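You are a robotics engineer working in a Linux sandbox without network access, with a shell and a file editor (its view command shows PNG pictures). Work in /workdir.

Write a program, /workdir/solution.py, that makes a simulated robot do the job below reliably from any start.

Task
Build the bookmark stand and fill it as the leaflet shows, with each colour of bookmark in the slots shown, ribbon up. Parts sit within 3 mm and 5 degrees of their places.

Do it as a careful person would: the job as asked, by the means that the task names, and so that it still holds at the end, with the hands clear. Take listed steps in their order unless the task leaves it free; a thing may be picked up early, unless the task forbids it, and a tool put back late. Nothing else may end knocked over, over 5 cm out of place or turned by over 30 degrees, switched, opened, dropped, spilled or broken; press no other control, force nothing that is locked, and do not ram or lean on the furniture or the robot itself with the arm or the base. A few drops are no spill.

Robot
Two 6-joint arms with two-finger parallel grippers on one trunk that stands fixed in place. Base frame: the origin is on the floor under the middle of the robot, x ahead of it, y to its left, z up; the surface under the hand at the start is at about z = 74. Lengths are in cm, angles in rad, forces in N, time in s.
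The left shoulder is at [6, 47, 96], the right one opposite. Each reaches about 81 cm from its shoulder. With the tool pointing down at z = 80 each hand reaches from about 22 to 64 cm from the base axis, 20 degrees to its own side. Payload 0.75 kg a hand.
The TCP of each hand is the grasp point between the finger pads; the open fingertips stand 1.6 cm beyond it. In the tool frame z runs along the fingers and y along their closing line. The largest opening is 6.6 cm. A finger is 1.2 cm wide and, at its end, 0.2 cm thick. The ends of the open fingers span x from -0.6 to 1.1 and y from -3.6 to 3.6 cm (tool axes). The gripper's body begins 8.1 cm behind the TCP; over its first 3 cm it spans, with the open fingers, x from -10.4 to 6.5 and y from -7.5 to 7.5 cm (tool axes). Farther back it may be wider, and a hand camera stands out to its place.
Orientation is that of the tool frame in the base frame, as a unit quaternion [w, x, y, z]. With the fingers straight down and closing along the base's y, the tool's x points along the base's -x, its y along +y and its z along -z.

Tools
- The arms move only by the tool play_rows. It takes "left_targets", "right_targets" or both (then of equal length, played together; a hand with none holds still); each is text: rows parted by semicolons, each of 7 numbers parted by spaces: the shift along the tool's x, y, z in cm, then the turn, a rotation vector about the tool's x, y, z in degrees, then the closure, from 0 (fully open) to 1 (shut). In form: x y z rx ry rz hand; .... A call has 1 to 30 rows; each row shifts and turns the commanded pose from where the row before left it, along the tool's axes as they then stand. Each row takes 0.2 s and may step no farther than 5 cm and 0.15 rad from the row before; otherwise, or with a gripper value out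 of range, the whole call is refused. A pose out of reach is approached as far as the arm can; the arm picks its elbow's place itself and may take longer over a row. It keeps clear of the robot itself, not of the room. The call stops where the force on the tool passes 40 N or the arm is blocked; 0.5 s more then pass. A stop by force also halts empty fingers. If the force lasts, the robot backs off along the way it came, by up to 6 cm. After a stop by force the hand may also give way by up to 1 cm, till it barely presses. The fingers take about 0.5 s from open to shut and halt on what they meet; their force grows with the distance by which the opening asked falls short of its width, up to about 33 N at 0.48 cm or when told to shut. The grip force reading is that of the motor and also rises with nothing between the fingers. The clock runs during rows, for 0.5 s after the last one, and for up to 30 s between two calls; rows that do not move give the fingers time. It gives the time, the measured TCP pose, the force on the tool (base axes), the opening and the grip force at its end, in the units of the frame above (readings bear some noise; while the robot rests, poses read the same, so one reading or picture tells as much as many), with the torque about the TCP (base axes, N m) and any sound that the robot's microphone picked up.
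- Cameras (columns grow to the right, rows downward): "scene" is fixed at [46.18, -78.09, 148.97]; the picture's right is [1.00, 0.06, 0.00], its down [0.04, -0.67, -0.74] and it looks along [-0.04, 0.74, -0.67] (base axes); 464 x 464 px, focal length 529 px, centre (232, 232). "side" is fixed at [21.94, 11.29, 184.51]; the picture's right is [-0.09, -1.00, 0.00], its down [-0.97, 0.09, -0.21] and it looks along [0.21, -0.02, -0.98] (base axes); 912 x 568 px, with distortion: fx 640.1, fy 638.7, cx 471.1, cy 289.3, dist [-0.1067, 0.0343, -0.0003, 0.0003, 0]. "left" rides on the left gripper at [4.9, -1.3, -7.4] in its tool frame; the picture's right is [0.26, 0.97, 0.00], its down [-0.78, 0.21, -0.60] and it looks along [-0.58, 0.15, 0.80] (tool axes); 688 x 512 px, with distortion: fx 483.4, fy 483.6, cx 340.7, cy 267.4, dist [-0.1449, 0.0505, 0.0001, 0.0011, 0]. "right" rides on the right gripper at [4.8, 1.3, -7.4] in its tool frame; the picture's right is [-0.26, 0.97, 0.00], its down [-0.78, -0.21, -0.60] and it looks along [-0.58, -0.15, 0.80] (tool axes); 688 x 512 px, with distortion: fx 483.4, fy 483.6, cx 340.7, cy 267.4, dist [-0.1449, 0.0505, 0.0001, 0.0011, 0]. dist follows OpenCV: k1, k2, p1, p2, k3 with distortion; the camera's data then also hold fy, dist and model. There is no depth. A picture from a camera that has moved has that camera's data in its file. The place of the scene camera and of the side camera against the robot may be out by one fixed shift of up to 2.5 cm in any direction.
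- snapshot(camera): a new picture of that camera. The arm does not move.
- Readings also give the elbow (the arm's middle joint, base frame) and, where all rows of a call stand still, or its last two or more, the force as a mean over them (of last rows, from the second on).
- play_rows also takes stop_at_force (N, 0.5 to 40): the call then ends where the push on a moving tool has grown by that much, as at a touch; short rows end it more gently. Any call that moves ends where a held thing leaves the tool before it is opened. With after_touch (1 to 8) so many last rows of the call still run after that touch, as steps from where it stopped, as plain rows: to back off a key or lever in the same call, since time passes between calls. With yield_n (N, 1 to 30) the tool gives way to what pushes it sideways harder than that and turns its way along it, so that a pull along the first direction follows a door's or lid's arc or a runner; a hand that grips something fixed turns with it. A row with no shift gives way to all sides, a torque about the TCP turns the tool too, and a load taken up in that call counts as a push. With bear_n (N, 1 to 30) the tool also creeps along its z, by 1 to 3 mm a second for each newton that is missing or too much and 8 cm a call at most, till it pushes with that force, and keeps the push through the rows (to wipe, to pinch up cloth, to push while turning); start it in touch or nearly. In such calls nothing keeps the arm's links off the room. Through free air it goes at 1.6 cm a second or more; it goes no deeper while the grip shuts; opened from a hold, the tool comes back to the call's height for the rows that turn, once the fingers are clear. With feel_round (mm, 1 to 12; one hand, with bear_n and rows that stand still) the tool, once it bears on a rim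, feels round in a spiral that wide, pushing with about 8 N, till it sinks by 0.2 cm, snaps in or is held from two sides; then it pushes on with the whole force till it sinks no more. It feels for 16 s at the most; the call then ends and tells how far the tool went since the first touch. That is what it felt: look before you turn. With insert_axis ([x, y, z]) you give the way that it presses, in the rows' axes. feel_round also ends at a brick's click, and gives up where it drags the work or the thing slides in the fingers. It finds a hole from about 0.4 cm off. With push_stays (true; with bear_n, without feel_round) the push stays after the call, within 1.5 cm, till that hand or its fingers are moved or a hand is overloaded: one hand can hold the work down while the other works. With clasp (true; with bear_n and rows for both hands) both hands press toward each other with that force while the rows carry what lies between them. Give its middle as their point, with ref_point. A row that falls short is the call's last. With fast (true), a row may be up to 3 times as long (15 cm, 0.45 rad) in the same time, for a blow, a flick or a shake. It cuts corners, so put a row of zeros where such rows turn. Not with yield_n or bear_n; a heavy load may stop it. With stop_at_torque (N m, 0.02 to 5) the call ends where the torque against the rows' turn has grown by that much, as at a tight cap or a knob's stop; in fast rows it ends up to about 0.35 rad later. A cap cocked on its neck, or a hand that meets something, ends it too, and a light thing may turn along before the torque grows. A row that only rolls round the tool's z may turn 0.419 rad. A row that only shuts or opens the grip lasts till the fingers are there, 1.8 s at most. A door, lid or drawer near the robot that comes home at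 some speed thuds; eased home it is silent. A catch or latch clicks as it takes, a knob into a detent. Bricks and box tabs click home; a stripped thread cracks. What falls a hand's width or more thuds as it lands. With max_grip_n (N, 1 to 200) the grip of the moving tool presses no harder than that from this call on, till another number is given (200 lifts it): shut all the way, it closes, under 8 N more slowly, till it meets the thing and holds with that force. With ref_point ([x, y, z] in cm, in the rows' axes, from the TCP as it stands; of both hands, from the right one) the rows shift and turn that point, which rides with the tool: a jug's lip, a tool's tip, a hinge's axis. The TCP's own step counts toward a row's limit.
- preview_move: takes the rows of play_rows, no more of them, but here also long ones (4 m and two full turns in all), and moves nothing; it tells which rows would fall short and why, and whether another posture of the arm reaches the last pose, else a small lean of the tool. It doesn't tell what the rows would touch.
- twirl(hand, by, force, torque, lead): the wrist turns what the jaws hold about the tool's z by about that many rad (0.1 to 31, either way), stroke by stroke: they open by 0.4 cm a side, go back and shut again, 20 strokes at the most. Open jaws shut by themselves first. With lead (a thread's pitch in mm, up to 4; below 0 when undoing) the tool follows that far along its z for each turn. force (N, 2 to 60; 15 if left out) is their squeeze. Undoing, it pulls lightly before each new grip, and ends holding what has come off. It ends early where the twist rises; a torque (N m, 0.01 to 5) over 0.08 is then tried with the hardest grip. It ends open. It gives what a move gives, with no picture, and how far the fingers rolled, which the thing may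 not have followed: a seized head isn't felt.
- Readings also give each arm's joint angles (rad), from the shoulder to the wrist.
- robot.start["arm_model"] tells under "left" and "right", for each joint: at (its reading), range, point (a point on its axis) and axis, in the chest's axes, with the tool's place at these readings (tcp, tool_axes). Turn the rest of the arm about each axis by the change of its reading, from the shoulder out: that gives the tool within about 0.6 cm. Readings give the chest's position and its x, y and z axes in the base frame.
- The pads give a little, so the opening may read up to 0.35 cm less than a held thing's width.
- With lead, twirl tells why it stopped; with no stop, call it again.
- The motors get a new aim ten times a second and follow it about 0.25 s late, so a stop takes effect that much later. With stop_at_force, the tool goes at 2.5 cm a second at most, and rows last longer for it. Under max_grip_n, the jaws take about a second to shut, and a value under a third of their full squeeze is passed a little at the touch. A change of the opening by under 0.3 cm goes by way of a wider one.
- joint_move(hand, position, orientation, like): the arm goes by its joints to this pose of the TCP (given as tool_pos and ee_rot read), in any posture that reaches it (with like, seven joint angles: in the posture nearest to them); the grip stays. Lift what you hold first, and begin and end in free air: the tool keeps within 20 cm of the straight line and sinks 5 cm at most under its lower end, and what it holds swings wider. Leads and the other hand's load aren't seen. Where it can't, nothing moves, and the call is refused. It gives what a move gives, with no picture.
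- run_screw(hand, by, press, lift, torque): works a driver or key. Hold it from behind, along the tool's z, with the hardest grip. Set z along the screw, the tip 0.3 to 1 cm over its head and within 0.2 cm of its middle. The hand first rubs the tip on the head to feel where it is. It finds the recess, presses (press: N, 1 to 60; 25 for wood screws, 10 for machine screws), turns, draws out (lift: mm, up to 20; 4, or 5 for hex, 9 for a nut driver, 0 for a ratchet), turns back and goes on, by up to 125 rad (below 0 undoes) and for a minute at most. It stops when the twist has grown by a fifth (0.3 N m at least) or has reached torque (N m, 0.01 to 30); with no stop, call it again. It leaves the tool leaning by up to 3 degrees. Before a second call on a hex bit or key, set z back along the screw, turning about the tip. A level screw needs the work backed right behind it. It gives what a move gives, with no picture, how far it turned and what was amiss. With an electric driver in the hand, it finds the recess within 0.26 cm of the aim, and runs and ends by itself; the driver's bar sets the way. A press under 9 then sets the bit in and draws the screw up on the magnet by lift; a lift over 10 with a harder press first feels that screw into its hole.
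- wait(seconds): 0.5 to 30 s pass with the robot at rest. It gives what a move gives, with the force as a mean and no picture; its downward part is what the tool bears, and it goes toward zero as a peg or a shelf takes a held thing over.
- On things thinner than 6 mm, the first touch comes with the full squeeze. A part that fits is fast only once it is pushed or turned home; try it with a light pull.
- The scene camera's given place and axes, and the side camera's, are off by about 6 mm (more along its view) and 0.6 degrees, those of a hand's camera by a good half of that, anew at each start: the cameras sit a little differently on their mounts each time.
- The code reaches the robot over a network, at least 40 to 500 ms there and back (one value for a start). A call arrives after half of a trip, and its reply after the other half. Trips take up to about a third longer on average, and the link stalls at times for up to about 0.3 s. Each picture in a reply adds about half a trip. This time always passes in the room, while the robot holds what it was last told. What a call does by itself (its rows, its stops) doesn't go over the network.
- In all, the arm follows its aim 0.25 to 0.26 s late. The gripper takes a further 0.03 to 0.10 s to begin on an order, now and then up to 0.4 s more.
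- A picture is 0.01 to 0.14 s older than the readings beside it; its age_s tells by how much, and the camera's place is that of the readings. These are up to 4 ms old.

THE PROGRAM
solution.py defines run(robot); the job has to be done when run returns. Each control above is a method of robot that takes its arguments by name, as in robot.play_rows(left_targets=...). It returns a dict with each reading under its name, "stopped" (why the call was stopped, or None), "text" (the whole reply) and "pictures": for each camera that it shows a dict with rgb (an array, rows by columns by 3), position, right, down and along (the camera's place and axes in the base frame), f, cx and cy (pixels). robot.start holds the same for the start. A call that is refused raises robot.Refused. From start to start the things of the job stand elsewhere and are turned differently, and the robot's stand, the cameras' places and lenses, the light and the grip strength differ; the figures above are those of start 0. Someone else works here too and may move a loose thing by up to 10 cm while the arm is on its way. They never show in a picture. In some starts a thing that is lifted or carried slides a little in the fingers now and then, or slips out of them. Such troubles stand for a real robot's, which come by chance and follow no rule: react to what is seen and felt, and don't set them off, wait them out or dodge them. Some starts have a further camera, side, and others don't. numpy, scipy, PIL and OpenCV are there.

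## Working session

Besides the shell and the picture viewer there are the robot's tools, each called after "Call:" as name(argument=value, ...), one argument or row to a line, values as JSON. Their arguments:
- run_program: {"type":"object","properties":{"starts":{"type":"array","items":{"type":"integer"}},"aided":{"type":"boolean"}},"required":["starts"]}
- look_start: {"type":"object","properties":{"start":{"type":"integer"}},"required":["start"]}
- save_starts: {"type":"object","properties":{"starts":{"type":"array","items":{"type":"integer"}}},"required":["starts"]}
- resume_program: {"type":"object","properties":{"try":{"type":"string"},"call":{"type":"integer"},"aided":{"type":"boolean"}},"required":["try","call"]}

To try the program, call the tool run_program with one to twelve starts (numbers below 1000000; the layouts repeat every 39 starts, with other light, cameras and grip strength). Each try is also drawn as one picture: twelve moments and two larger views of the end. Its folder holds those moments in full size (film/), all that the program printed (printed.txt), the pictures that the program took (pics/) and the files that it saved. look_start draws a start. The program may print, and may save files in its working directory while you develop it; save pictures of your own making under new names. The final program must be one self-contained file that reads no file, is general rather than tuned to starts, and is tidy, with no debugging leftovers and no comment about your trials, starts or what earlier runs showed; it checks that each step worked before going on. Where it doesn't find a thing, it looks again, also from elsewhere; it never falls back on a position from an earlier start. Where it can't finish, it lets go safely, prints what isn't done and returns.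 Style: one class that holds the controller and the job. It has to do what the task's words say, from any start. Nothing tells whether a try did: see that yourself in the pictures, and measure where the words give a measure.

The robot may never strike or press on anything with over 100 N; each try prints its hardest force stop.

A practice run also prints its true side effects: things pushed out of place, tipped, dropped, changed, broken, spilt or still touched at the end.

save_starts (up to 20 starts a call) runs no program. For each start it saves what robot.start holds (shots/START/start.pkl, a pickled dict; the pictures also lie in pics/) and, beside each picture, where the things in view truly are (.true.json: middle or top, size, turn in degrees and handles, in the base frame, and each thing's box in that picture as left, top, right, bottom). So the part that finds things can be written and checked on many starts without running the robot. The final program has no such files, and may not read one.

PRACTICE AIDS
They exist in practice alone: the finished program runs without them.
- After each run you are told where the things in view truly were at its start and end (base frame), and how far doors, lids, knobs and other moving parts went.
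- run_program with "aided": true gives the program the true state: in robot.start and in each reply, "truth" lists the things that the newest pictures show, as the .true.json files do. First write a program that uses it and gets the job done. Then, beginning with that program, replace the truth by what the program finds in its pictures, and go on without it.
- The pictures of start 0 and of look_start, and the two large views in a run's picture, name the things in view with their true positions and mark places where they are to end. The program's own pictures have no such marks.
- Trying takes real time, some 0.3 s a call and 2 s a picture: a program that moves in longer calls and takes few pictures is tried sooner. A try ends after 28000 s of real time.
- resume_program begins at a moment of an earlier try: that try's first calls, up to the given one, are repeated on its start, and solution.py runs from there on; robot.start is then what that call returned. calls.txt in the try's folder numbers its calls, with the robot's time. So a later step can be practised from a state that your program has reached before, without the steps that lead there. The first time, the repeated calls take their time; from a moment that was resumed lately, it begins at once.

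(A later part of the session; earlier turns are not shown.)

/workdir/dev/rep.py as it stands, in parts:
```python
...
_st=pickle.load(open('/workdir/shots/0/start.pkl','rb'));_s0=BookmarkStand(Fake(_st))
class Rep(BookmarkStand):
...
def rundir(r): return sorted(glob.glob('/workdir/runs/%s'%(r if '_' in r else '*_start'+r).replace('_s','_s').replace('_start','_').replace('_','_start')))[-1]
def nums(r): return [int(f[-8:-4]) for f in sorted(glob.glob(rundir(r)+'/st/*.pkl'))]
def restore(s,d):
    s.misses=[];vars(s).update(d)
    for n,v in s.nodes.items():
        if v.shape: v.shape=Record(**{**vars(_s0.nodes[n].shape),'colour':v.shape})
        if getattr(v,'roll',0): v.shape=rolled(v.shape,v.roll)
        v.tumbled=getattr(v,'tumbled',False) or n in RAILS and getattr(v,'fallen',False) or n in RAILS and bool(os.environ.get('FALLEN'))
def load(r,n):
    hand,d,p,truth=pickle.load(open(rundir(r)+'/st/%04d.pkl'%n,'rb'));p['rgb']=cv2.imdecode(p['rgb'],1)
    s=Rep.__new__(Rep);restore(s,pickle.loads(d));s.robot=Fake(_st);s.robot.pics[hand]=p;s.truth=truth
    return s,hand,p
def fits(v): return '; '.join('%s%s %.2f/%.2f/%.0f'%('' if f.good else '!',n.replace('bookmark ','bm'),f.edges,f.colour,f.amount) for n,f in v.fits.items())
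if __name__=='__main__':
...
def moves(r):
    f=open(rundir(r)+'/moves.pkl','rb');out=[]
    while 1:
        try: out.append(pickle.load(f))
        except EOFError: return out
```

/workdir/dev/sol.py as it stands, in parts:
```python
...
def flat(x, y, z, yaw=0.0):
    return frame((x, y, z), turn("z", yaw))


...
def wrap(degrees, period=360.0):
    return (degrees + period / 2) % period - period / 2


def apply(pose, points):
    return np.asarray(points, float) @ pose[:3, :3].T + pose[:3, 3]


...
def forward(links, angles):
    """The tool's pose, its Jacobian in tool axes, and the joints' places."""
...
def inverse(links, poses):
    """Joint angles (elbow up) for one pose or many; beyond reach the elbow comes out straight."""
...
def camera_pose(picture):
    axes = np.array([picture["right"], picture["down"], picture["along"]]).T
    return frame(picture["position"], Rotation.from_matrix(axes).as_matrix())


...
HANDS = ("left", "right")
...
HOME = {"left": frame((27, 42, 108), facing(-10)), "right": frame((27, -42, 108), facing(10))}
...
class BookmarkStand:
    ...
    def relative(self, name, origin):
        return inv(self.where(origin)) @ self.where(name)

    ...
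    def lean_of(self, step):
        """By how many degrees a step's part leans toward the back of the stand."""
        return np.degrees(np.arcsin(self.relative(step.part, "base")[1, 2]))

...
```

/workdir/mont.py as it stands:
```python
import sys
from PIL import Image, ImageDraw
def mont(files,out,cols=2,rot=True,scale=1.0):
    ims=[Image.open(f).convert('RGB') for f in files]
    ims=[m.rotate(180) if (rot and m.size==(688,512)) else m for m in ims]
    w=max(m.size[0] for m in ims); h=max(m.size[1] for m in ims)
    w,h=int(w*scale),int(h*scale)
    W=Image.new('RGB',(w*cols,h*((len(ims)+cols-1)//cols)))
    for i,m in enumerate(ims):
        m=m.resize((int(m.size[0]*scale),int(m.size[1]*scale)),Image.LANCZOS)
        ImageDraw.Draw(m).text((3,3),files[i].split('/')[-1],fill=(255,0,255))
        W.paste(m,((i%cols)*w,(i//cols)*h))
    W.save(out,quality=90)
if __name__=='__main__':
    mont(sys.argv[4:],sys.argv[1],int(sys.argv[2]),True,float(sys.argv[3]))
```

```bash
cd /workdir/dev; cat d22.py; cat d8.py; OMP_NUM_THREADS=1 python3 d22.py 039 | tail -30 | cut -c1-200; for s in 114 115 116 117; do ./lg 039_$s -E "leans|nudge"; done | cut -c1-120
```

```text
from rep import *
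allo=[]
for k in sys.argv[1:]:
  for d in sorted(glob.glob('/workdir/runs/%s_*'%k)):
    r=os.path.basename(d).replace('_start','_');N=nums(r);T={}
    t=[pickle.load(open(d+'/st/%04d.pkl'%n,'rb'))[3] for n in N[-2:]]
    if not t[-1]: continue
    if k==sys.argv[1] and not allo: print(t[-1][0],[x for x in t[-1] if x['name'].endswith(' bookmark')][0])
    b=[x for x in t[-1]+t[0] if x['name'].endswith('base')][0];B=inv(flat(*b['centre'][:2],74,wrap(b['yaw']+90,180)-90))
    S=np.array([x['centre'] for x in t[-1] if 'side' in x['name']])
    if len(S)==2:
        v=S[0]-S[1];B=inv(flat(*b['centre'][:2],74,wrap(np.degrees(np.arctan2(v[1],v[0]))+90,180)-90))
    row=[]
    for st in leaflet_steps()[6:]:
        c=apply(st.pose,(0,0,7.7));x=min([x for x in t[-1]+t[0] if x['name'].endswith(' bookmark')],key=lambda x:norm(apply(B,x['centre'])-c));e=apply(B,x['centre'])-c
        row.append('%s%.2f(%+.2f %+.2f t%s)'%('*' if norm(e)>.3 else ' ',norm(e),e[0],e[1],x['tilt']));allo.append([*e,x['tilt']])
    print(r,' '.join(row))
allo=np.array(allo);print(np.percentile(norm(allo[:,:3],axis=1),[50,75,90,97,100]),(norm(allo[:,:3],axis=1)>.3).mean(),allo.mean(0),allo.std(0))
import glob,re,sys,numpy as np
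def arr(l): return np.array(re.search(r'\[([^\]]*)\]',l).group(1).split(),float)
R=[]
for f in sorted(sum((glob.glob('/workdir/runs/%s_*/log.txt'%r) for r in sys.argv[1:]),[])):
    prev=None;N=[];out=[]
    for l in open(f):
        if '| nudge' in l: N.append([float(x) for x in l.split()[4:]]+[int(l.split('|')[0])])
        if '| leans' in l:
            a=arr(l)
            for n in N:
                i=int(n[4]);r=a[i]*np.sign(prev[i]);R.append((i,prev[i],n[1],n[2],r))
                out.append('%d:%+.0f a%.2f o%.2f>%.1f'%(i,prev[i],n[1],n[2],r))
            prev=a;N=[]
    if out: print(f[14:25],'|'.join(out).replace('0.','.'))
R=np.array(R);r=R[:,4]
for n,m in (('all',r==r),('full',abs(R[:,1])>3.6),('part',abs(R[:,1])<=3.6),('+',R[:,1]>0),('-',R[:,1]<0),('L',R[:,0]%4<2),('R',R[:,0]%4>1),('front',R[:,0]<4),('back',R[:,0]>3)):
    print(n,m.sum(),'ok %.2f back %.2f over %.2f'%((abs(r[m])<1.5).mean(),(r[m]>1.5).mean(),(r[m]<-1.5).mean()))
for lo,hi in ((-1,-.32),(-.32,-.26),(-.26,-.2),(-.2,-.14),(-.14,-.08),(-.08,1)):
    m=(R[:,2]>lo)&(R[:,2]<=hi)
    for k,q in (('full',abs(R[:,1])>3.9),('part',abs(R[:,1])<=3.9)): print(lo,hi,k,' '.join('%.1f'%x for x in sorted(r[m&q])))
{'name': 'bookmark stand base', 'centre': [29.9, 4.3, 74.7], 'size': [25.6, 13.0, 1.4], 'yaw': 88.0, 'tilt': 0, 'foot_top_z': [74.0, 75.4]} {'name': 'green bookmark', 'centre': [33.1, 1.6, 87.8], 'siz
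039_114  0.09(-0.08 -0.04 t1)  0.15(-0.09 +0.12 t0)  0.29(-0.09 +0.28 t1) *0.34(+0.01 +0.34 t1)  0.09(-0.06 +0.06 t0)  0.13(-0.06 +0.12 t0)  0.13(+0.05 -0.12 t1)  0.26(+0.06 -0.26 t2)
039_115  0.20(-0.16 -0.12 t2) *0.34(-0.18 +0.29 t1) *0.34(-0.17 +0.29 t1)  0.16(-0.16 +0.00 t1)  0.22(-0.10 +0.19 t1) *0.30(-0.00 +0.30 t1)  0.14(-0.09 +0.10 t0)  0.21(-0.07 -0.19 t2)
039_116  0.14(-0.09 -0.11 t1)  0.25(-0.10 +0.23 t1)  0.16(-0.09 -0.13 t1)  0.22(-0.19 +0.10 t0)  0.17(-0.15 +0.09 t1)  0.17(-0.04 -0.17 t1)  0.23(-0.03 -0.23 t1)  0.04(-0.04 +0.01 t0)
039_117  0.23(+0.02 +0.23 t1)  0.11(+0.02 +0.11 t1)  0.29(+0.02 +0.29 t2)  0.28(-0.08 +0.27 t1)  0.07(+0.03 -0.07 t0)  0.22(-0.08 +0.21 t1)  0.21(-0.08 +0.19 t1)  0.08(+0.03 +0.08 t0)
039_118  0.18(+0.12 -0.14 t1)  0.25(+0.11 +0.22 t2)  0.25(+0.13 -0.22 t1)  0.29(+0.13 -0.26 t1)  0.05(+0.04 -0.04 t0)  0.14(+0.14 +0.03 t0)  0.22(+0.05 -0.22 t1)  0.17(+0.05 -0.16 t1)
039_119  0.08(-0.07 -0.03 t0)  0.14(-0.07 +0.12 t1)  0.22(+0.03 -0.22 t2)  0.14(+0.03 +0.13 t1)  0.27(-0.02 +0.27 t2)  0.29(+0.08 -0.28 t2)  0.18(-0.02 +0.18 t1)  0.28(+0.08 -0.27 t2)
039_120  0.29(+0.02 +0.29 t1)  0.30(+0.02 +0.30 t1) *0.30(+0.03 +0.30 t2)  0.25(+0.14 +0.21 t1) *0.31(+0.10 +0.30 t2)  0.20(+0.00 +0.20 t1)  0.12(+0.12 +0.01 t0)  0.15(+0.12 -0.09 t0)
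039_121  0.11(+0.01 -0.11 t1)  0.19(-0.19 +0.03 t0)  0.19(-0.09 +0.17 t1)  0.22(-0.09 +0.20 t1)  0.24(-0.15 +0.19 t2) *0.37(-0.03 -0.37 t2) *0.33(-0.03 -0.33 t2)  0.21(-0.04 +0.20 t2)
039_122  0.26(-0.07 +0.25 t2)  0.10(-0.06 +0.08 t0)  0.22(-0.06 +0.21 t1)  0.07(+0.05 +0.04 t0)  0.28(-0.12 +0.26 t2)  0.22(-0.21 +0.08 t0)  0.29(-0.21 +0.21 t1) *0.31(-0.20 +0.24 t1)
039_123 *0.36(-0.11 +0.34 t1) *0.38(-0.01 +0.38 t2)  0.22(-0.12 -0.18 t2)  0.13(-0.11 +0.06 t0) *0.37(-0.14 +0.35 t1)  0.22(-0.05 -0.22 t2)  0.16(-0.14 -0.07 t1)  0.20(-0.14 -0.13 t1)
039_124  0.05(-0.04 -0.02 t0)  0.24(-0.02 -0.24 t1)  0.21(-0.12 -0.17 t1)  0.21(-0.03 +0.21 t1)  0.14(-0.14 -0.01 t0)  0.14(-0.13 -0.04 t0)  0.26(-0.02 -0.26 t2)  0.12(-0.03 +0.11 t1)
039_125 *0.32(-0.17 +0.27 t1)  0.22(+0.03 +0.22 t1)  0.19(-0.17 +0.08 t0)  0.08(-0.07 +0.03 t0)  0.23(-0.02 -0.23 t2)  0.12(-0.02 +0.12 t0)  0.17(-0.12 -0.12 t1)  0.14(-0.12 -0.07 t1)
[0.21 0.27 0.31 0.36 0.38] 0.13541666666666666 [-0.04  0.05 -0.    0.98] [0.09 0.19 0.   0.69]
470 leans [5.05 .13 -4.63 -4.58 .04 .31 1.91 -1.47]
481 nudge bookmark 2 1.909 -.279 .42 -.205 6
494 nudge bookmark 6 -4.567 -.286 .53 -.281 3
503 nudge bookmark 8 -3.482 -.252 .44 .005 2
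516 nudge bookmark 7 5.061 -.283 .57 -.031 0
525 leans [-.64 .16 1.14 1.29 .04 .21 -.94 -1.66]
498 leans [4.67 4.62 1.07 .12 2.33 -4.72 .18 4.78]
507 nudge bookmark 4 4.776 -.327 .44 .066 7
518 nudge bookmark 3 -4.722 -.327 .42 .039 5
529 nudge bookmark 1 2.32 -.305 .44 .157 4
538 nudge bookmark 5 4.609 -.313 .5 .071 1
547 nudge bookmark 7 4.719 -.138 .61 .051 0
556 leans [-1.25 -2.33 1.26 .07 -1.91 1. .21 -1.36]
564 nudge bookmark 1 -1.912 -.249 .46 -.014 4
573 nudge bookmark 5 -2.267 -.41 .53 -.03 1
582 leans [-1.53 1.28 1.41 -.92 .83 -4.52 .25 -1.63]
591 nudge bookmark 3 -4.519 -.388 .42 .018 5
600 leans [-1.6 1.37 1.45 -.94 .72 1.46 .24 -1.67]
485 leans [4.87 1.13 4.83 .16 -4.79 -4.59 -1.04 .04]
493 nudge bookmark 3 -3.202 -.38 .58 -.063 5
502 nudge bookmark 1 -2.922 -.216 .58 .021 4
512 nudge bookmark 8 4.836 -.343 .51 .003 2
522 nudge bookmark 7 4.879 -.266 .32 -.07 0
531 leans [-.86 1.33 -1.16 .13 .72 2.66 -.92 .18]
539 nudge bookmark 3 2.663 -.335 .48 -.018 5
548 leans [-.94 1.4 -1.27 .17 .68 -.96 -.92 .18]
488 leans [1.15 .96 -4.61 -3.82 .23 4.99 1.27 .24]
496 nudge bookmark 3 4.995 -.414 .51 .083 5
506 nudge bookmark 6 -3.818 -.218 .55 .077 3
516 nudge bookmark 8 -4.471 -.349 .35 -.023 2
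525 leans [1.21 1.08 1.89 1.23 .19 -2.29 1.24 .31]
533 nudge bookmark 3 -2.296 -.576 .55 .12 5
542 leans [1.25 1.05 1.97 1.33 -.22 1.56 1.38 .27]
```

```bash
cd /workdir/dev; cat > d25.py <<'E'
import glob,re,sys,numpy as np
def arr(l): return np.array(re.search(r'\[([^\]]*)\]',l).group(1).split(),float)
R=[];first=[];side=[]
for f in sorted(sum((glob.glob('/workdir/runs/%s_*/log.txt'%r) for r in sys.argv[1:]),[])):
    prev=None;N=[]
    for l in open(f):
        if '| nudge' in l: N.append([float(x) for x in l.split()[4:]])
        if '| leans' in l:
            a=arr(l)
            if prev is None: first+=list(a)
            for n in N:
                i=int(n[4]);R.append((i,n[0],n[1],n[2],a[i]*np.sign(n[0])))
            if prev is not None: side+=[(prev[i],a[i]) for i in range(8) if i not in [int(n[4]) for n in N]]
            prev=a;N=[]
R=np.array(R);r=R[:,4];top=R[:,2]+(R[:,3]-.3)/2
print(len(R),'first',np.histogram(np.abs(first),[0,.5,1,1.5,2,3,4,9])[0])
side=np.array(side);print('untouched',len(side),'changed>1',(abs(side[:,0]-side[:,1])>1).sum(),'sd',np.median(abs(side[:,0]-side[:,1]))*1.48)
print('hand',R[:,2].mean(),R[:,2].std(),'opening',R[:,3].mean(),R[:,3].std())
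for lo,hi in zip([-1,-.35,-.3,-.25,-.2,-.15,-.1,-.05,0,.05],[-.35,-.3,-.25,-.2,-.15,-.1,-.05,0,.05,1]):
    m=(top>lo)&(top<=hi)
    for k,q in (('full',abs(R[:,1])>3.1),('part',abs(R[:,1])<=3.1)):
        x=r[m&q]
        if len(x): print(lo,hi,k,len(x),np.histogram(x,[-9,-3,-2,-1.5,-1,-.5,.5,1.5,9])[0])
E
python3 d25.py 027 029 030 031 038 039
```

```text
432 first [105  15  42  25  47  32 198]
untouched 680 changed>1 7 sd 0.1184
hand -0.3058402777777778 0.09304175659505365 opening 0.4802777777777778 0.06896333343179324
-1 -0.35 full 22 [0 3 9 8 2 0 0 0]
-1 -0.35 part 8 [2 2 3 1 0 0 0 0]
-0.35 -0.3 full 23 [ 0  4 11  8  0  0  0  0]
-0.35 -0.3 part 23 [1 6 7 8 0 1 0 0]
-0.3 -0.25 full 48 [ 2  5  8 20 10  1  0  2]
-0.3 -0.25 part 44 [ 3  4 18 14  3  0  0  2]
-0.25 -0.2 full 46 [ 0  7  5 22 10  0  0  2]
-0.25 -0.2 part 39 [ 2  5 11 13  8  0  0  0]
-0.2 -0.15 full 46 [ 1  2  9 18 10  1  0  5]
-0.2 -0.15 part 34 [ 1  2  7 11  5  0  1  7]
-0.15 -0.1 full 22 [1 0 2 9 7 1 0 2]
-0.15 -0.1 part 20 [0 1 4 7 4 1 0 3]
-0.1 -0.05 full 21 [2 2 1 7 6 0 0 3]
-0.1 -0.05 part 11 [0 1 0 5 2 0 0 3]
-0.05 0 full 8 [2 0 1 1 2 1 0 1]
-0.05 0 part 5 [0 0 1 0 1 0 0 3]
0 0.05 full 3 [0 0 0 1 0 0 0 2]
0 0.05 part 8 [1 0 1 0 1 0 0 5]
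0.05 1 full 1 [0 0 0 0 0 0 0 1]
```

```bash
cd /workdir/dev; cat > d26.py <<'E'
"""estimated vs true offsets of the bookmarks' middles at the end"""
from rep import *
A=[];P=[]
for k in sys.argv[1:]:
  for d in sorted(glob.glob('/workdir/runs/%s_*'%k)):
    r=os.path.basename(d).replace('_start','_');N=nums(r)
    t=[pickle.load(open(d+'/st/%04d.pkl'%n,'rb'))[3] for n in N[-2:]]
    if not t[-1]: continue
    f=max(glob.glob(d+'/st/step*.state'),key=lambda f:int(f.split('step')[-1][:-6]));s=Rep.__new__(Rep);restore(s,pickle.load(open(f,'rb')))
    if not all(x.done for x in s.steps): continue
    b=[x for x in t[-1]+t[0] if x['name'].endswith('base')][0];yaws=[wrap(b['yaw']+90,180)-90]
    S=np.array([x['centre'] for x in t[-1] if 'side' in x['name']])
    if len(S)==2: v=S[0]-S[1];yaws+=[wrap(np.degrees(np.arctan2(v[1],v[0]))+90,180)-90]*2
    B=inv(flat(*b['centre'][:2],74,np.mean(yaws)));row=[]
    for st in s.steps[6:]:
        c=apply(st.pose,(0,0,7.7));x=min([x for x in t[-1]+t[0] if x['name'].endswith(' bookmark')],key=lambda x:norm(apply(B,x['centre'])-c));e=apply(B,x['centre'])-c
        g=apply(s.relative(st.part,'base'),(0,0,7.7))-c;row.append([*e[:2],*g[:3],s.lean_of(st),x['tilt']])
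    A.append(row)
    P.append([np.r_[(s.relative(st.part,'base')-st.pose)[:3,3]] for st in s.steps[:6]])
    if os.environ.get('V'): print(r,' '.join('%.2f/%.2f'%(norm(a[:2]),norm(a[2:4])) for a in row))
A=np.array(A);D=A[...,2:4]-A[...,:2]
print('n',len(A),'true mean',A[...,:2].mean((0,1)),'sd',A[...,:2].std((0,1)),'est mean',A[...,2:5].mean((0,1)),'sd',A[...,2:5].std((0,1)))
np.set_printoptions(precision=3)
print('resid mean',D.mean((0,1)),'sd',D.std((0,1)),'within run',(D-D.mean(1,keepdims=True)).std((0,1))*(8/7)**.5,'between',D.mean(1).std(0))
print('by slot x',D[...,0].mean(0),'\n        y',D[...,1].mean(0))
print('slope',[np.polyfit(A[...,2+i].ravel(),A[...,i].ravel(),1) for i in (0,1)])
for n,E in (('true',norm(A[...,:2],axis=2)),('est',norm(A[...,2:4],axis=2))): print(n,np.percentile(E,[50,75,90,97,100]),'>.3',(E>.3).mean(),'>.25',(E>.25).mean(),'runs',(E>.3).any(1).mean())
P=np.array(P);print('parts mean\n',P.mean(0).T,'\nsd\n',P.std(0).T,'\nmax',np.abs(P).max((0,1)))
E
OMP_NUM_THREADS=1 python3 d26.py 038 039
```

```text
n 24 true mean [-0.05  0.04] sd [0.09 0.2 ] est mean [-0.    0.04  0.01] sd [0.06 0.19 0.02]
resid mean [ 0.041 -0.005] sd [0.053 0.051] within run [0.036 0.036] between [0.041 0.038]
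by slot x [0.045 0.037 0.038 0.025 0.024 0.047 0.052 0.063] 
        y [-0.007  0.    -0.007 -0.01   0.01  -0.005 -0.003 -0.018]
slope [array([ 1.138, -0.041]), array([1.006, 0.005])]
true [0.211 0.263 0.325 0.36  0.488] >.3 0.15625 >.25 0.3020833333333333 runs 0.5416666666666666
est [0.2   0.24  0.279 0.312 0.429] >.3 0.057291666666666664 >.25 0.21875 runs 0.3333333333333333
parts mean
 [[-0.005 -0.008 -0.005 -0.012  0.004  0.02 ]
 [ 0.005  0.01  -0.02   0.014  0.036  0.038]
 [-0.008 -0.02  -0.001  0.01  -0.003  0.012]] 
sd
 [[0.012 0.016 0.023 0.025 0.024 0.029]
 [0.025 0.018 0.022 0.027 0.027 0.034]
 [0.012 0.016 0.012 0.011 0.011 0.01 ]] 
max [0.06  0.092 0.071]
```

```bash
cd /workdir; grep -h "TEXT" runs/0{27,29,30,31,37,38,39}_*/log.txt | sed 's/^[0-9|]* //; s/[0-9.-]\+/N/g' | cut -c1-200 | sort | uniq -c | sort -rn | head; grep -H "out of reach" runs/0{27,29,30,31,37,38,39}_*/log.txt | cut -c1-330 | head; for s in 127 132; do grep -n joint_move runs/040_start$s/calls.txt | tr '\n' ';'; echo; done
```

```text
      6 TEXT ['stopped in row N (left hand): the held thing left the tool; the commanded pose is now the measured one']
      3 TEXT ['the left upper arm leant on something, up to N N']
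      1 TEXT ['heard: thud', 'stopped in row N (left hand): the held thing left the tool; the commanded pose is now the measured one']
4:4 6.4 s joint_move;7:7 15.6 s joint_move;443:443 854.8 s joint_move;
4:4 5.6 s joint_move;7:7 14.6 s joint_move;368:368 722.2 s joint_move;
```

```bash
cd /workdir; grep -H "leant on" runs/0*_*/log.txt | cut -c1-200; sed -n 432,450p runs/040_start127/calls.txt | tr '\n' ';'; echo; sed -n 357,375p runs/040_start132/calls.txt | tr '\n' ';'; echo; cat dev/d20.py; grep -h "out of reach" runs/0*/log.txt runs/0*/printed.txt | cut -c1-300 | head -5
```

```text
runs/014_start2/log.txt:171|386| TEXT ['the left upper arm leant on something, up to 48 N', 'hardest press of base, trunk or arm so far: 48 N', 'stops so far: 2, the hardest at 40 N', 'stopped in row 
runs/014_start2/log.txt:172|388| TEXT ['the left upper arm leant on something, up to 33 N', 'hardest press of base, trunk or arm so far: 48 N', 'stops so far: 2, the hardest at 40 N']
runs/014_start2/log.txt:173|389| TEXT ['the left upper arm leant on something, up to 4 N', 'hardest press of base, trunk or arm so far: 48 N', 'stops so far: 2, the hardest at 40 N']
runs/014_start2/log.txt:181|403| TEXT ['the left upper arm leant on something, up to 39 N', 'hardest press of base, trunk or arm so far: 48 N', 'stops so far: 3, the hardest at 40 N', 'stopped in row 
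runs/014_start2/log.txt:182|404| TEXT ['the left upper arm leant on something, up to 10 N', 'hardest press of base, trunk or arm so far: 48 N', 'stops so far: 3, the hardest at 40 N']
runs/014_start2/log.txt:183|405| TEXT ['the left upper arm leant on something, up to 8 N', 'hardest press of base, trunk or arm so far: 48 N', 'stops so far: 3, the hardest at 40 N']
runs/014_start2/log.txt:184|408| TEXT ['the left upper arm leant on something, up to 11 N', 'hardest press of base, trunk or arm so far: 48 N', 'stops so far: 3, the hardest at 40 N']
runs/014_start2/log.txt:191|419| TEXT ['the left upper arm leant on something, up to 42 N', 'hardest press of base, trunk or arm so far: 48 N', 'stops so far: 4, the hardest at 40 N', 'stopped in row 
runs/014_start2/log.txt:192|420| TEXT ['the left upper arm leant on something, up to 14 N', 'hardest press of base, trunk or arm so far: 48 N', 'stops so far: 4, the hardest at 40 N']
runs/014_start2/log.txt:193|422| TEXT ['the left upper arm leant on something, up to 6 N', 'hardest press of base, trunk or arm so far: 48 N', 'stops so far: 4, the hardest at 40 N']
runs/014_start2/log.txt:194|424| TEXT ['the left upper arm leant on something, up to 5 N', 'hardest press of base, trunk or arm so far: 48 N', 'stops so far: 4, the hardest at 40 N']
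runs/014_start2/log.txt:201|435| TEXT ['the left upper arm leant on something, up to 36 N', 'hardest press of base, trunk or arm so far: 48 N', 'stops so far: 5, the hardest at 40 N', 'stopped in row 
runs/014_start2/log.txt:202|437| TEXT ['the left upper arm leant on something, up to 8 N', 'hardest press of base, trunk or arm so far: 48 N', 'stops so far: 5, the hardest at 40 N']
runs/014_start2/log.txt:203|438| TEXT ['the left upper arm leant on something, up to 4 N', 'hardest press of base, trunk or arm so far: 48 N', 'stops so far: 5, the hardest at 40 N']
runs/014_start2/log.txt:204|440| TEXT ['the left upper arm leant on something, up to 5 N', 'hardest press of base, trunk or arm so far: 48 N', 'stops so far: 5, the hardest at 40 N']
runs/014_start2/log.txt:211|452| TEXT ['the left upper arm leant on something, up to 36 N', 'hardest press of base, trunk or arm so far: 48 N', 'stops so far: 5, the hardest at 40 N']
runs/014_start2/log.txt:213|455| TEXT ['the left upper arm leant on something, up to 33 N', 'hardest press of base, trunk or arm so far: 48 N', 'stops so far: 5, the hardest at 40 N']
runs/014_start2/log.txt:215|460| TEXT ['the left upper arm leant on something, up to 36 N', 'hardest press of base, trunk or arm so far: 48 N', 'stops so far: 5, the hardest at 40 N']
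runs/014_start2/log.txt:217|461| TEXT ['the left upper arm leant on something, up to 42 N', 'hardest press of base, trunk or arm so far: 48 N', 'stops so far: 6, the hardest at 40 N', 'stopped in row 
runs/014_start2/log.txt:218|462| TEXT ['the left upper arm leant on something, up to 5 N', 'hardest press of base, trunk or arm so far: 48 N', 'stops so far: 6, the hardest at 40 N']
runs/031_start80/log.txt:11|25| TEXT ['the left upper arm leant on something, up to 9 N']
runs/031_start80/log.txt:13|29| TEXT ['the left upper arm leant on something, up to 9 N']
runs/031_start80/log.txt:15|37| TEXT ['the left upper arm leant on something, up to 10 N']
432 831.0 s snapshot;433 833.6 s play_rows;434 833.9 s snapshot;435 835.8 s play_rows;436 838.1 s play_rows;437 839.6 s play_rows;438 839.9 s snapshot;439 845.4 s play_rows;440 846.8 s play_rows;441 848.3 s play_rows;442 853.7 s play_rows;443 854.8 s joint_move;444 855.1 s snapshot;445 856.9 s play_rows;446 859.5 s play_rows;447 860.8 s play_rows;448 862.0 s play_rows;449 863.2 s play_rows;450 864.6 s play_rows;
357 702.1 s snapshot;358 705.0 s play_rows;359 705.4 s snapshot;360 707.4 s play_rows;361 709.6 s play_rows;362 711.1 s play_rows;363 711.5 s snapshot;364 714.3 s play_rows;365 715.9 s play_rows;366 717.4 s play_rows;367 721.1 s play_rows;368 722.2 s joint_move;369 722.6 s snapshot;370 724.4 s play_rows;371 727.1 s play_rows;372 728.6 s play_rows;373 730.9 s play_rows;374 732.4 s play_rows;375 732.8 s snapshot;
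# replay of a final run's pictures (036_91)
from rep import *
import json
from PIL import Image
def pic(r,n):
    f=glob.glob(rundir(r)+'/pics/%03d_*t.png'%n)[0];p=json.load(open(f[:-3]+'json'));p['rgb']=np.array(Image.open(f).convert('RGB'));return f[:-4].split('_')[-1],p
if __name__=='__main__':
  Rep.loud=False;ims=[]
  for seed in range(int(sys.argv[1])):
    s,_,_=load('037_91',1);s.rng=np.random.default_rng(seed)
    for n in (1,2,5,9,11,14,17,19,34,37,53,56,59):
        h,p=pic('036_91',n);s.robot.pics[h]=p
        if n<3: ok=s.calibrate_camera(h,s.snap(h));print('cal',ok,end=' ');continue
        if n==34: s.add('base',None,WORKPLACE,16*NUDGE+FLATNESS)
        if n==53:
            s2,_,_=load('037_91',[m for m in nums('037_91') if m>38][0]);s.set_angles('left',forward(s2.links['left'],s2.arms['left'].angles)[0]);s.reading=s2.reading
            nm=s2.held('left');s.add(nm,'left',s2.nodes[nm].pose,s2.doubt[s2.nodes[nm].block,s2.nodes[nm].block])
            v=s.snap(h);pr=s.relative('base',v.camera);D=s.doubt_of('base',v.camera)
            if seed==0: ims.append(overlay(s,v,p['rgb']))
        v=s.look(h)
        if seed==0 or n==53: print(n,h,fits(v),'yaw %.0f'%yaw_of(s.where('base')),np.degrees(s.arms[h].offsets))
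        if seed==0 and n in(9,11,53): ims.append(overlay(s,v,p['rgb']))
        if n==53: e=untwist(inv(pr)@s.relative('base',v.camera));print('   maha %.1f'%np.sqrt(e@inv(D)@e),e*(1,1,1,57,57,57),np.sqrt(np.diag(D))*(1,1,1,57,57,57))
  save(grid(ims,2))
62|122| TEXT None ['right hand out of reach, approached as far as the arm can: row 9 (row 9: the arm would meet the other arm; short by 2.8 cm and 0.087 rad)']
79|116| TEXT None ['right hand out of reach, approached as far as the arm can: row 6 (row 6: the arm would meet the other arm; short by 2.5 cm and 0.035 rad)']
151|328| TEXT ["left hand out of reach, approached as far as the arm can: row 1 (row 1: the arm would meet the robot's body; short by 1.3 cm and 0.035 rad)", 'stops so far: 1, the hardest at 40 N', 'stopped in row 2 (left hand): the force on the tool passed its limit at 40 N (the readings are from a
299|507| TEXT ['right hand out of reach, approached as far as the arm can: row 5 (row 5: joint 6 at its end (1 is at the shoulder); short by 2.4 cm and 0.052 rad)']
302|511| TEXT ['right hand out of reach, approached as far as the arm can: row 2 (row 2: joint 6 at its end (1 is at the shoulder); short by 0.6 cm and 0.052 rad)']
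```

```bash
cd /workdir/dev; OMP_NUM_THREADS=1 python3 - <<'E'
from rep import *
import json
s,_,_=load('031_80',1)
for r,a,b in (('031_80',2,30),('014_2',168,173)):
  try:
    for m in moves(r):
      if a<=m['n']<=b and m['hand']=='left':
        T,_,P=forward(s.links['left'],m['q1']);print(r,m['n'],m['by'][-3:],'q',m['q1'],'c',m['c'][-1],'tool',T[:3,3],'elbow',P[2],'wrist',P[3],m['F'])
  except Exception as e: print(e)
for r,ns in (('040_127',range(425,446)),('040_132',range(350,371))):
    for n in ns:
        for f in glob.glob(rundir(r)+'/pics/%03d_*.json'%n):
            p=json.load(open(f));h=f[:-5].split('_')[-1];T=camera_pose(p)@inv(s.arms[h].mount);q=inverse(s.links[h],T);print(r,n,h,T[:3,3],T[:3,2],q)
print(_st['arm_model']['left']['range'])
E
sed -n 1,30p ../runs/031_start80/log.txt | grep -v "SEE\|cand" | cut -c1-150
```

```text
031_80 2 ['travel', 'glide', 'follow'] q [-0.44 -0.2   0.19 -0.    1.56 -0.17] c [-0.45 -0.2   0.19  0.02  1.57 -0.18] tool [ 33.29  34.04 106.97] elbow [  5.78  47.1  126.58] wrist [ 32.88  34.24 126.94] [4.3, -3.9, 3.1]
031_80 8 ['travel', 'glide', 'follow'] q [-1.01  0.24 -0.28  0.02  1.62 -0.29] c [-1.02  0.23 -0.3   0.02  1.62 -0.29] tool [ 29.03  10.86 105.27] elbow [ 12.77  36.12 123.78] wrist [ 28.6   10.68 125.24] [-1.5, 3.1, -1.2]
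031_80 10 ['travel', 'glide', 'follow'] q [-0.57 -0.62  0.52  0.02  1.76  0.04] c [-0.57 -0.64  0.52  0.01  1.76  0.05] tool [ 19.22  38.85 106.97] elbow [ -4.58  53.8  123.88] wrist [ 20.52  37.64 126.87] [6.0, -5.6, 2.4]
031_80 14 ['travel', 'glide', 'follow'] q [-1.05  0.9  -0.76 -0.05  1.2  -2.79] c [-1.05  0.89 -0.77 -0.05  1.19 -2.8 ] tool [35.89 -6.89 86.37] elbow [ 19.57  23.38 109.93] wrist [ 34.38  -2.37 105.77] [-6.1, 11.4, -0.3]
031_80 16 ['reach_for', 'move', 'follow'] q [-1.05  0.99 -0.67 -0.05  1.04 -2.79] c [-1.05  0.97 -0.67 -0.05  1.03 -2.78] tool [35.71 -6.31 78.56] elbow [ 20.12  22.43 107.54] wrist [34.31 -2.24 98.07] [-1.4, 2.5, 1.9]
031_80 18 ['pick_up', 'reach_for', 'grip'] q [-1.05  0.99 -0.67 -0.05  1.04 -2.78] c [-1.05  0.95 -0.67 -0.05  1.03 -2.78] tool [35.71 -6.31 78.61] elbow [ 20.12  22.43 107.54] wrist [34.32 -2.26 98.12] [1.0, -1.9, -1.7]
031_80 19 ['reach_for', 'move', 'follow'] q [-1.05  1.03 -0.67 -0.06  0.98 -2.77] c [-1.05  1.02 -0.68 -0.05  0.98 -2.77] tool [35.75 -6.61 76.14] elbow [ 20.36  22.01 106.25] wrist [34.34 -2.3  95.6 ] [-6.1, 8.2, 2.5]
031_80 20 ['pick_up', 'reach_for', 'grip'] q [-1.05  1.03 -0.67 -0.05  0.98 -2.77] c [-1.05  1.   -0.68 -0.06  0.98 -2.78] tool [35.77 -6.6  76.14] elbow [ 20.36  22.01 106.25] wrist [34.34 -2.3  95.6 ] [0.9, -3.2, -0.3]
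031_80 21 ['pick_up', 'move', 'follow'] q [-1.05  0.97 -0.68 -0.05  1.05 -2.78] c [-1.05  0.93 -0.69 -0.05  1.05 -2.79] tool [35.77 -6.6  79.75] elbow [ 20.04  22.58 107.93] wrist [34.34 -2.31 99.21] [0.3, -1.2, -4.5]
031_80 22 ['park', 'pick_up', 'grip'] q [-1.05  0.97 -0.68 -0.05  1.06 -2.78] c [-1.05  0.94 -0.69 -0.05  1.05 -2.78] tool [35.77 -6.58 79.8 ] elbow [ 20.04  22.58 107.93] wrist [34.35 -2.32 99.26] [-3.9, 6.1, -0.8]
031_80 23 ['travel', 'glide', 'follow'] q [-0.09  0.39  0.41  0.01  1.05 -0.07] c [-0.08  0.39  0.41  0.01  1.05 -0.06] tool [38.29 44.27 80.73] elbow [ 22.92  45.48 121.43] wrist [43.76 43.62 99.93] [0.8, -1.1, 1.4]
031_80 24 ['park', 'move', 'follow'] q [-0.09  0.49  0.42  0.01  0.94 -0.07] c [-0.08  0.49  0.41  0.    0.94 -0.06] tool [38.18 44.33 76.77] elbow [ 25.3   45.31 119.67] wrist [43.64 43.71 95.98] [-0.3, 0.0, 4.3]
031_80 25 ['park', 'let_go', 'grip'] q [-0.09  0.49  0.42  0.01  0.94 -0.07] c [-0.09  0.47  0.42  0.01  0.94 -0.07] tool [38.14 44.33 76.78] elbow [ 25.3   45.31 119.67] wrist [43.64 43.71 95.98] [0.0, -0.6, -2.5]
031_80 26 ['let_go', 'move', 'follow'] q [-0.09  0.38  0.41  0.01  1.05 -0.07] c [-0.09  0.36  0.4   0.01  1.05 -0.08] tool [38.21 44.34 80.96] elbow [ 22.65  45.54 121.62] wrist [ 43.57  43.71 100.2 ] [-0.2, -0.6, -4.4]
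031_80 27 ['park', 'let_go', 'grip'] q [-0.09  0.38  0.41  0.01  1.05 -0.07] c [-0.09  0.37  0.41  0.01  1.05 -0.07] tool [38.15 44.31 80.98] elbow [ 22.65  45.54 121.62] wrist [ 43.57  43.71 100.2 ] [-0.6, -0.6, -1.6]
[Errno 2] No such file or directory: '/workdir/runs/014_start2/moves.pkl'
040_127 427 left [15.02  5.85 94.66] [ 0.32 -0.34 -0.88] [-1.49  0.05  0.41  0.43  0.76 -0.66]
040_127 428 right [27.15 -4.38 92.53] [ 0.04  0.15 -0.99] [ 1.1   0.36 -0.03  0.04  1.09  2.63]
040_127 432 left [14.99  5.89 94.6 ] [ 0.32 -0.34 -0.88] [-1.49  0.05  0.41  0.43  0.76 -0.66]
040_127 434 left [14.99  5.9  94.57] [ 0.32 -0.34 -0.88] [-1.49  0.05  0.41  0.43  0.76 -0.66]
040_127 438 left [14.97  5.91 94.55] [ 0.32 -0.34 -0.89] [-1.49  0.05  0.41  0.43  0.76 -0.66]
040_127 441 right [ 59.26 -39.42  93.92] [ 0.04 -0.46 -0.89] [ 0.31  0.77 -0.71 -0.47  1.62 -1.36]
040_132 352 left [13.29 10.52 95.5 ] [ 0.42 -0.3  -0.86] [-1.61 -0.07  0.55  0.6   0.86 -1.06]
040_132 355 right [ 49.48 -24.25  92.98] [ 0.02 -0.22 -0.97] [ 0.56  0.58 -0.4  -0.2   1.49 -0.98]
040_132 362 right [ 49.46 -24.25  92.16] [ 0.02 -0.23 -0.97] [ 0.57  0.59 -0.38 -0.21  1.48 -0.98]
040_132 367 left [15.64  5.29 96.22] [ 0.38 -0.33 -0.87] [-1.51  0.06  0.36  0.5   0.84 -0.78]
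040_132 368 right [28.2  -5.77 94.06] [ 0.02  0.14 -0.99] [ 1.06  0.33 -0.04  0.05  1.15  2.54]
040_132 370 left [15.62  5.25 96.24] [ 0.38 -0.33 -0.87] [-1.51  0.06  0.36  0.5   0.83 -0.78]
2|0| STEP sort_bookmarksTraceback (most recent call last):
  File "<stdin>", line 14, in <module>
NameError: name '_st' is not defined
```

```bash
cd /workdir/dev; OMP_NUM_THREADS=1 python3 - <<'E'
from rep import *
import rep
s,_,_=load('039_114',1)
print(rep._st['arm_model']['left']['range'])
for h in HANDS: q=inverse(s.links[h],HOME[h]);print('home',q,forward(s.links[h],q)[2][2])
for d in sorted(glob.glob('/workdir/runs/03[89]_*')):
    r=os.path.basename(d).replace('_start','_');M=moves(r);out=[]
    for h in HANDS:
        Q=np.vstack([m['c'] for m in M if m['hand']==h]);L=s.links[h]
        ex=L.shoulder[0]+L.upper*np.cos(Q[:,0])*np.sin(Q[:,1]+L.crook);cx=L.shoulder[0]+30*np.cos(Q[:,0])*np.sin(Q[:,1])
        out.append('%s ex%.1f cx%.1f sh%.2f roll%.2f pit%.2f/%.2f spin%.2f'%(h[0],ex.min(),cx.min(),Q[:,1].min(),abs(Q[:,3]).max(),Q[:,4].min(),Q[:,4].max(),abs(Q[:,5]).max()))
    print(r,*out)
E
```

```text
[[-3.05433, 3.05433], [-1.81514, 1.22173], [0.0, 0.0], [0.03491, 3.10669], [-3.05433, 3.05433], [-1.8326, 2.19911], [-3.05433, 3.05433]]
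home [-0.23 -0.47  0.39  0.    1.66 -0.06] [ -2.07  48.92 125.44]
home [ 0.23 -0.47  0.39 -0.    1.66  0.06] [ -2.08 -48.92 125.43]
038_102 l ex-5.6 cx-9.8 sh-0.65 roll0.68 pit0.49/2.01 spin2.64 r ex-2.3 cx-7.5 sh-0.48 roll0.99 pit0.57/2.03 spin2.78
038_103 l ex-10.5 cx-13.9 sh-0.86 roll0.49 pit0.51/1.92 spin2.55 r ex-2.6 cx-7.7 sh-0.49 roll1.09 pit0.54/2.01 spin2.67
038_104 l ex-2.7 cx-7.8 sh-0.51 roll0.46 pit0.47/1.86 spin2.64 r ex-2.4 cx-7.6 sh-0.48 roll0.97 pit0.51/1.98 spin2.78
038_105 l ex-2.6 cx-7.7 sh-0.54 roll0.51 pit0.59/1.90 spin2.66 r ex-2.4 cx-7.6 sh-0.48 roll0.94 pit0.61/1.90 spin2.69
038_106 l ex-2.7 cx-7.9 sh-0.49 roll0.51 pit0.61/1.83 spin2.50 r ex-4.1 cx-8.8 sh-0.56 roll0.59 pit0.54/1.89 spin2.73
038_107 l ex-6.4 cx-10.0 sh-0.72 roll0.66 pit0.54/1.71 spin2.57 r ex-1.8 cx-7.0 sh-0.46 roll0.60 pit0.63/2.07 spin2.67
038_108 l ex-6.9 cx-10.5 sh-0.74 roll0.52 pit0.44/1.83 spin2.63 r ex-2.6 cx-7.7 sh-0.49 roll0.88 pit0.44/1.97 spin2.66
038_109 l ex-17.2 cx-20.2 sh-1.06 roll0.60 pit0.45/1.87 spin2.64 r ex-2.5 cx-7.6 sh-0.48 roll0.77 pit0.68/1.88 spin2.79
038_110 l ex-2.4 cx-7.6 sh-0.48 roll0.44 pit0.47/1.87 spin2.69 r ex-2.4 cx-7.5 sh-0.48 roll0.88 pit0.67/2.03 spin2.77
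038_111 l ex-7.0 cx-10.9 sh-0.71 roll0.55 pit0.47/1.87 spin2.60 r ex-2.0 cx-7.2 sh-0.47 roll0.89 pit0.55/2.01 spin2.67
038_112 l ex-2.5 cx-7.7 sh-0.48 roll0.50 pit0.59/1.98 spin2.49 r ex-3.0 cx-7.9 sh-0.52 roll0.71 pit0.64/1.91 spin2.79
038_113 l ex-2.5 cx-7.6 sh-0.50 roll0.53 pit0.71/1.83 spin2.72 r ex-3.1 cx-8.0 sh-0.53 roll0.63 pit0.73/1.93 spin2.78
039_114 l ex-2.5 cx-7.6 sh-0.52 roll0.48 pit0.56/1.99 spin2.37 r ex-2.8 cx-7.9 sh-0.50 roll0.75 pit0.53/1.89 spin2.77
039_115 l ex-2.7 cx-7.8 sh-0.50 roll0.58 pit0.45/1.85 spin2.75 r ex-2.7 cx-7.8 sh-0.49 roll0.88 pit0.50/1.91 spin2.80
039_116 l ex-2.7 cx-7.8 sh-0.49 roll0.48 pit0.53/1.87 spin2.41 r ex-2.1 cx-7.3 sh-0.47 roll1.03 pit0.67/2.01 spin2.74
039_117 l ex-7.0 cx-10.8 sh-0.72 roll0.61 pit0.57/1.69 spin2.60 r ex-2.7 cx-7.8 sh-0.49 roll0.62 pit0.47/1.99 spin2.78
039_118 l ex-2.6 cx-7.7 sh-0.49 roll0.67 pit0.54/1.79 spin2.48 r ex-3.0 cx-8.1 sh-0.50 roll0.69 pit0.57/1.93 spin2.80
039_119 l ex-2.5 cx-7.6 sh-0.49 roll0.65 pit0.41/1.90 spin2.79 r ex-5.6 cx-10.1 sh-0.62 roll0.76 pit0.54/1.92 spin2.78
039_120 l ex-2.6 cx-7.7 sh-0.49 roll0.54 pit0.47/1.92 spin2.52 r ex-2.5 cx-7.7 sh-0.49 roll0.73 pit0.59/1.92 spin2.79
039_121 l ex-8.1 cx-12.5 sh-0.70 roll1.72 pit0.52/1.91 spin2.61 r ex-2.6 cx-7.8 sh-0.49 roll0.74 pit0.54/1.91 spin2.79
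039_122 l ex-3.2 cx-8.2 sh-0.52 roll0.72 pit0.41/1.92 spin2.59 r ex-2.5 cx-7.5 sh-0.49 roll0.88 pit0.61/1.97 spin2.79
039_123 l ex-2.6 cx-7.7 sh-0.49 roll0.70 pit0.48/1.67 spin2.73 r ex-2.8 cx-7.9 sh-0.49 roll0.80 pit0.47/1.96 spin2.71
039_124 l ex-7.0 cx-10.5 sh-0.75 roll0.67 pit0.48/1.88 spin2.28 r ex-2.3 cx-7.4 sh-0.48 roll0.79 pit0.52/2.03 spin2.80
039_125 l ex-2.6 cx-7.7 sh-0.49 roll0.58 pit0.40/1.91 spin2.76 r ex-2.8 cx-7.9 sh-0.50 roll0.49 pit0.51/1.84 spin2.79
```

```bash
cd /workdir; ls runs/031_start80/film runs/014_start2/film | tr '\n' ' '; python3 mont.py my/m.jpg 3 1 runs/031_start80/film/01_*.png runs/014_start2/film/09_*.png shots/2/pics/000_scene.png
```

```text
runs/014_start2/film: 00_0s.png 01_26s.png 02_46s.png 03_76s.png 04_103s.png 05_123s.png 06_154s.png 07_182s.png 08_236s.png 09_322s.png 10_383s.png 11_464s.png  runs/031_start80/film: 00_0s.png 01_43s.png 02_89s.png 03_128s.png 04_186s.png 05_260s.png 06_363s.png 07_503s.png 08_700s.png 09_827s.png 10_968s.png 11_1123s.png 
```

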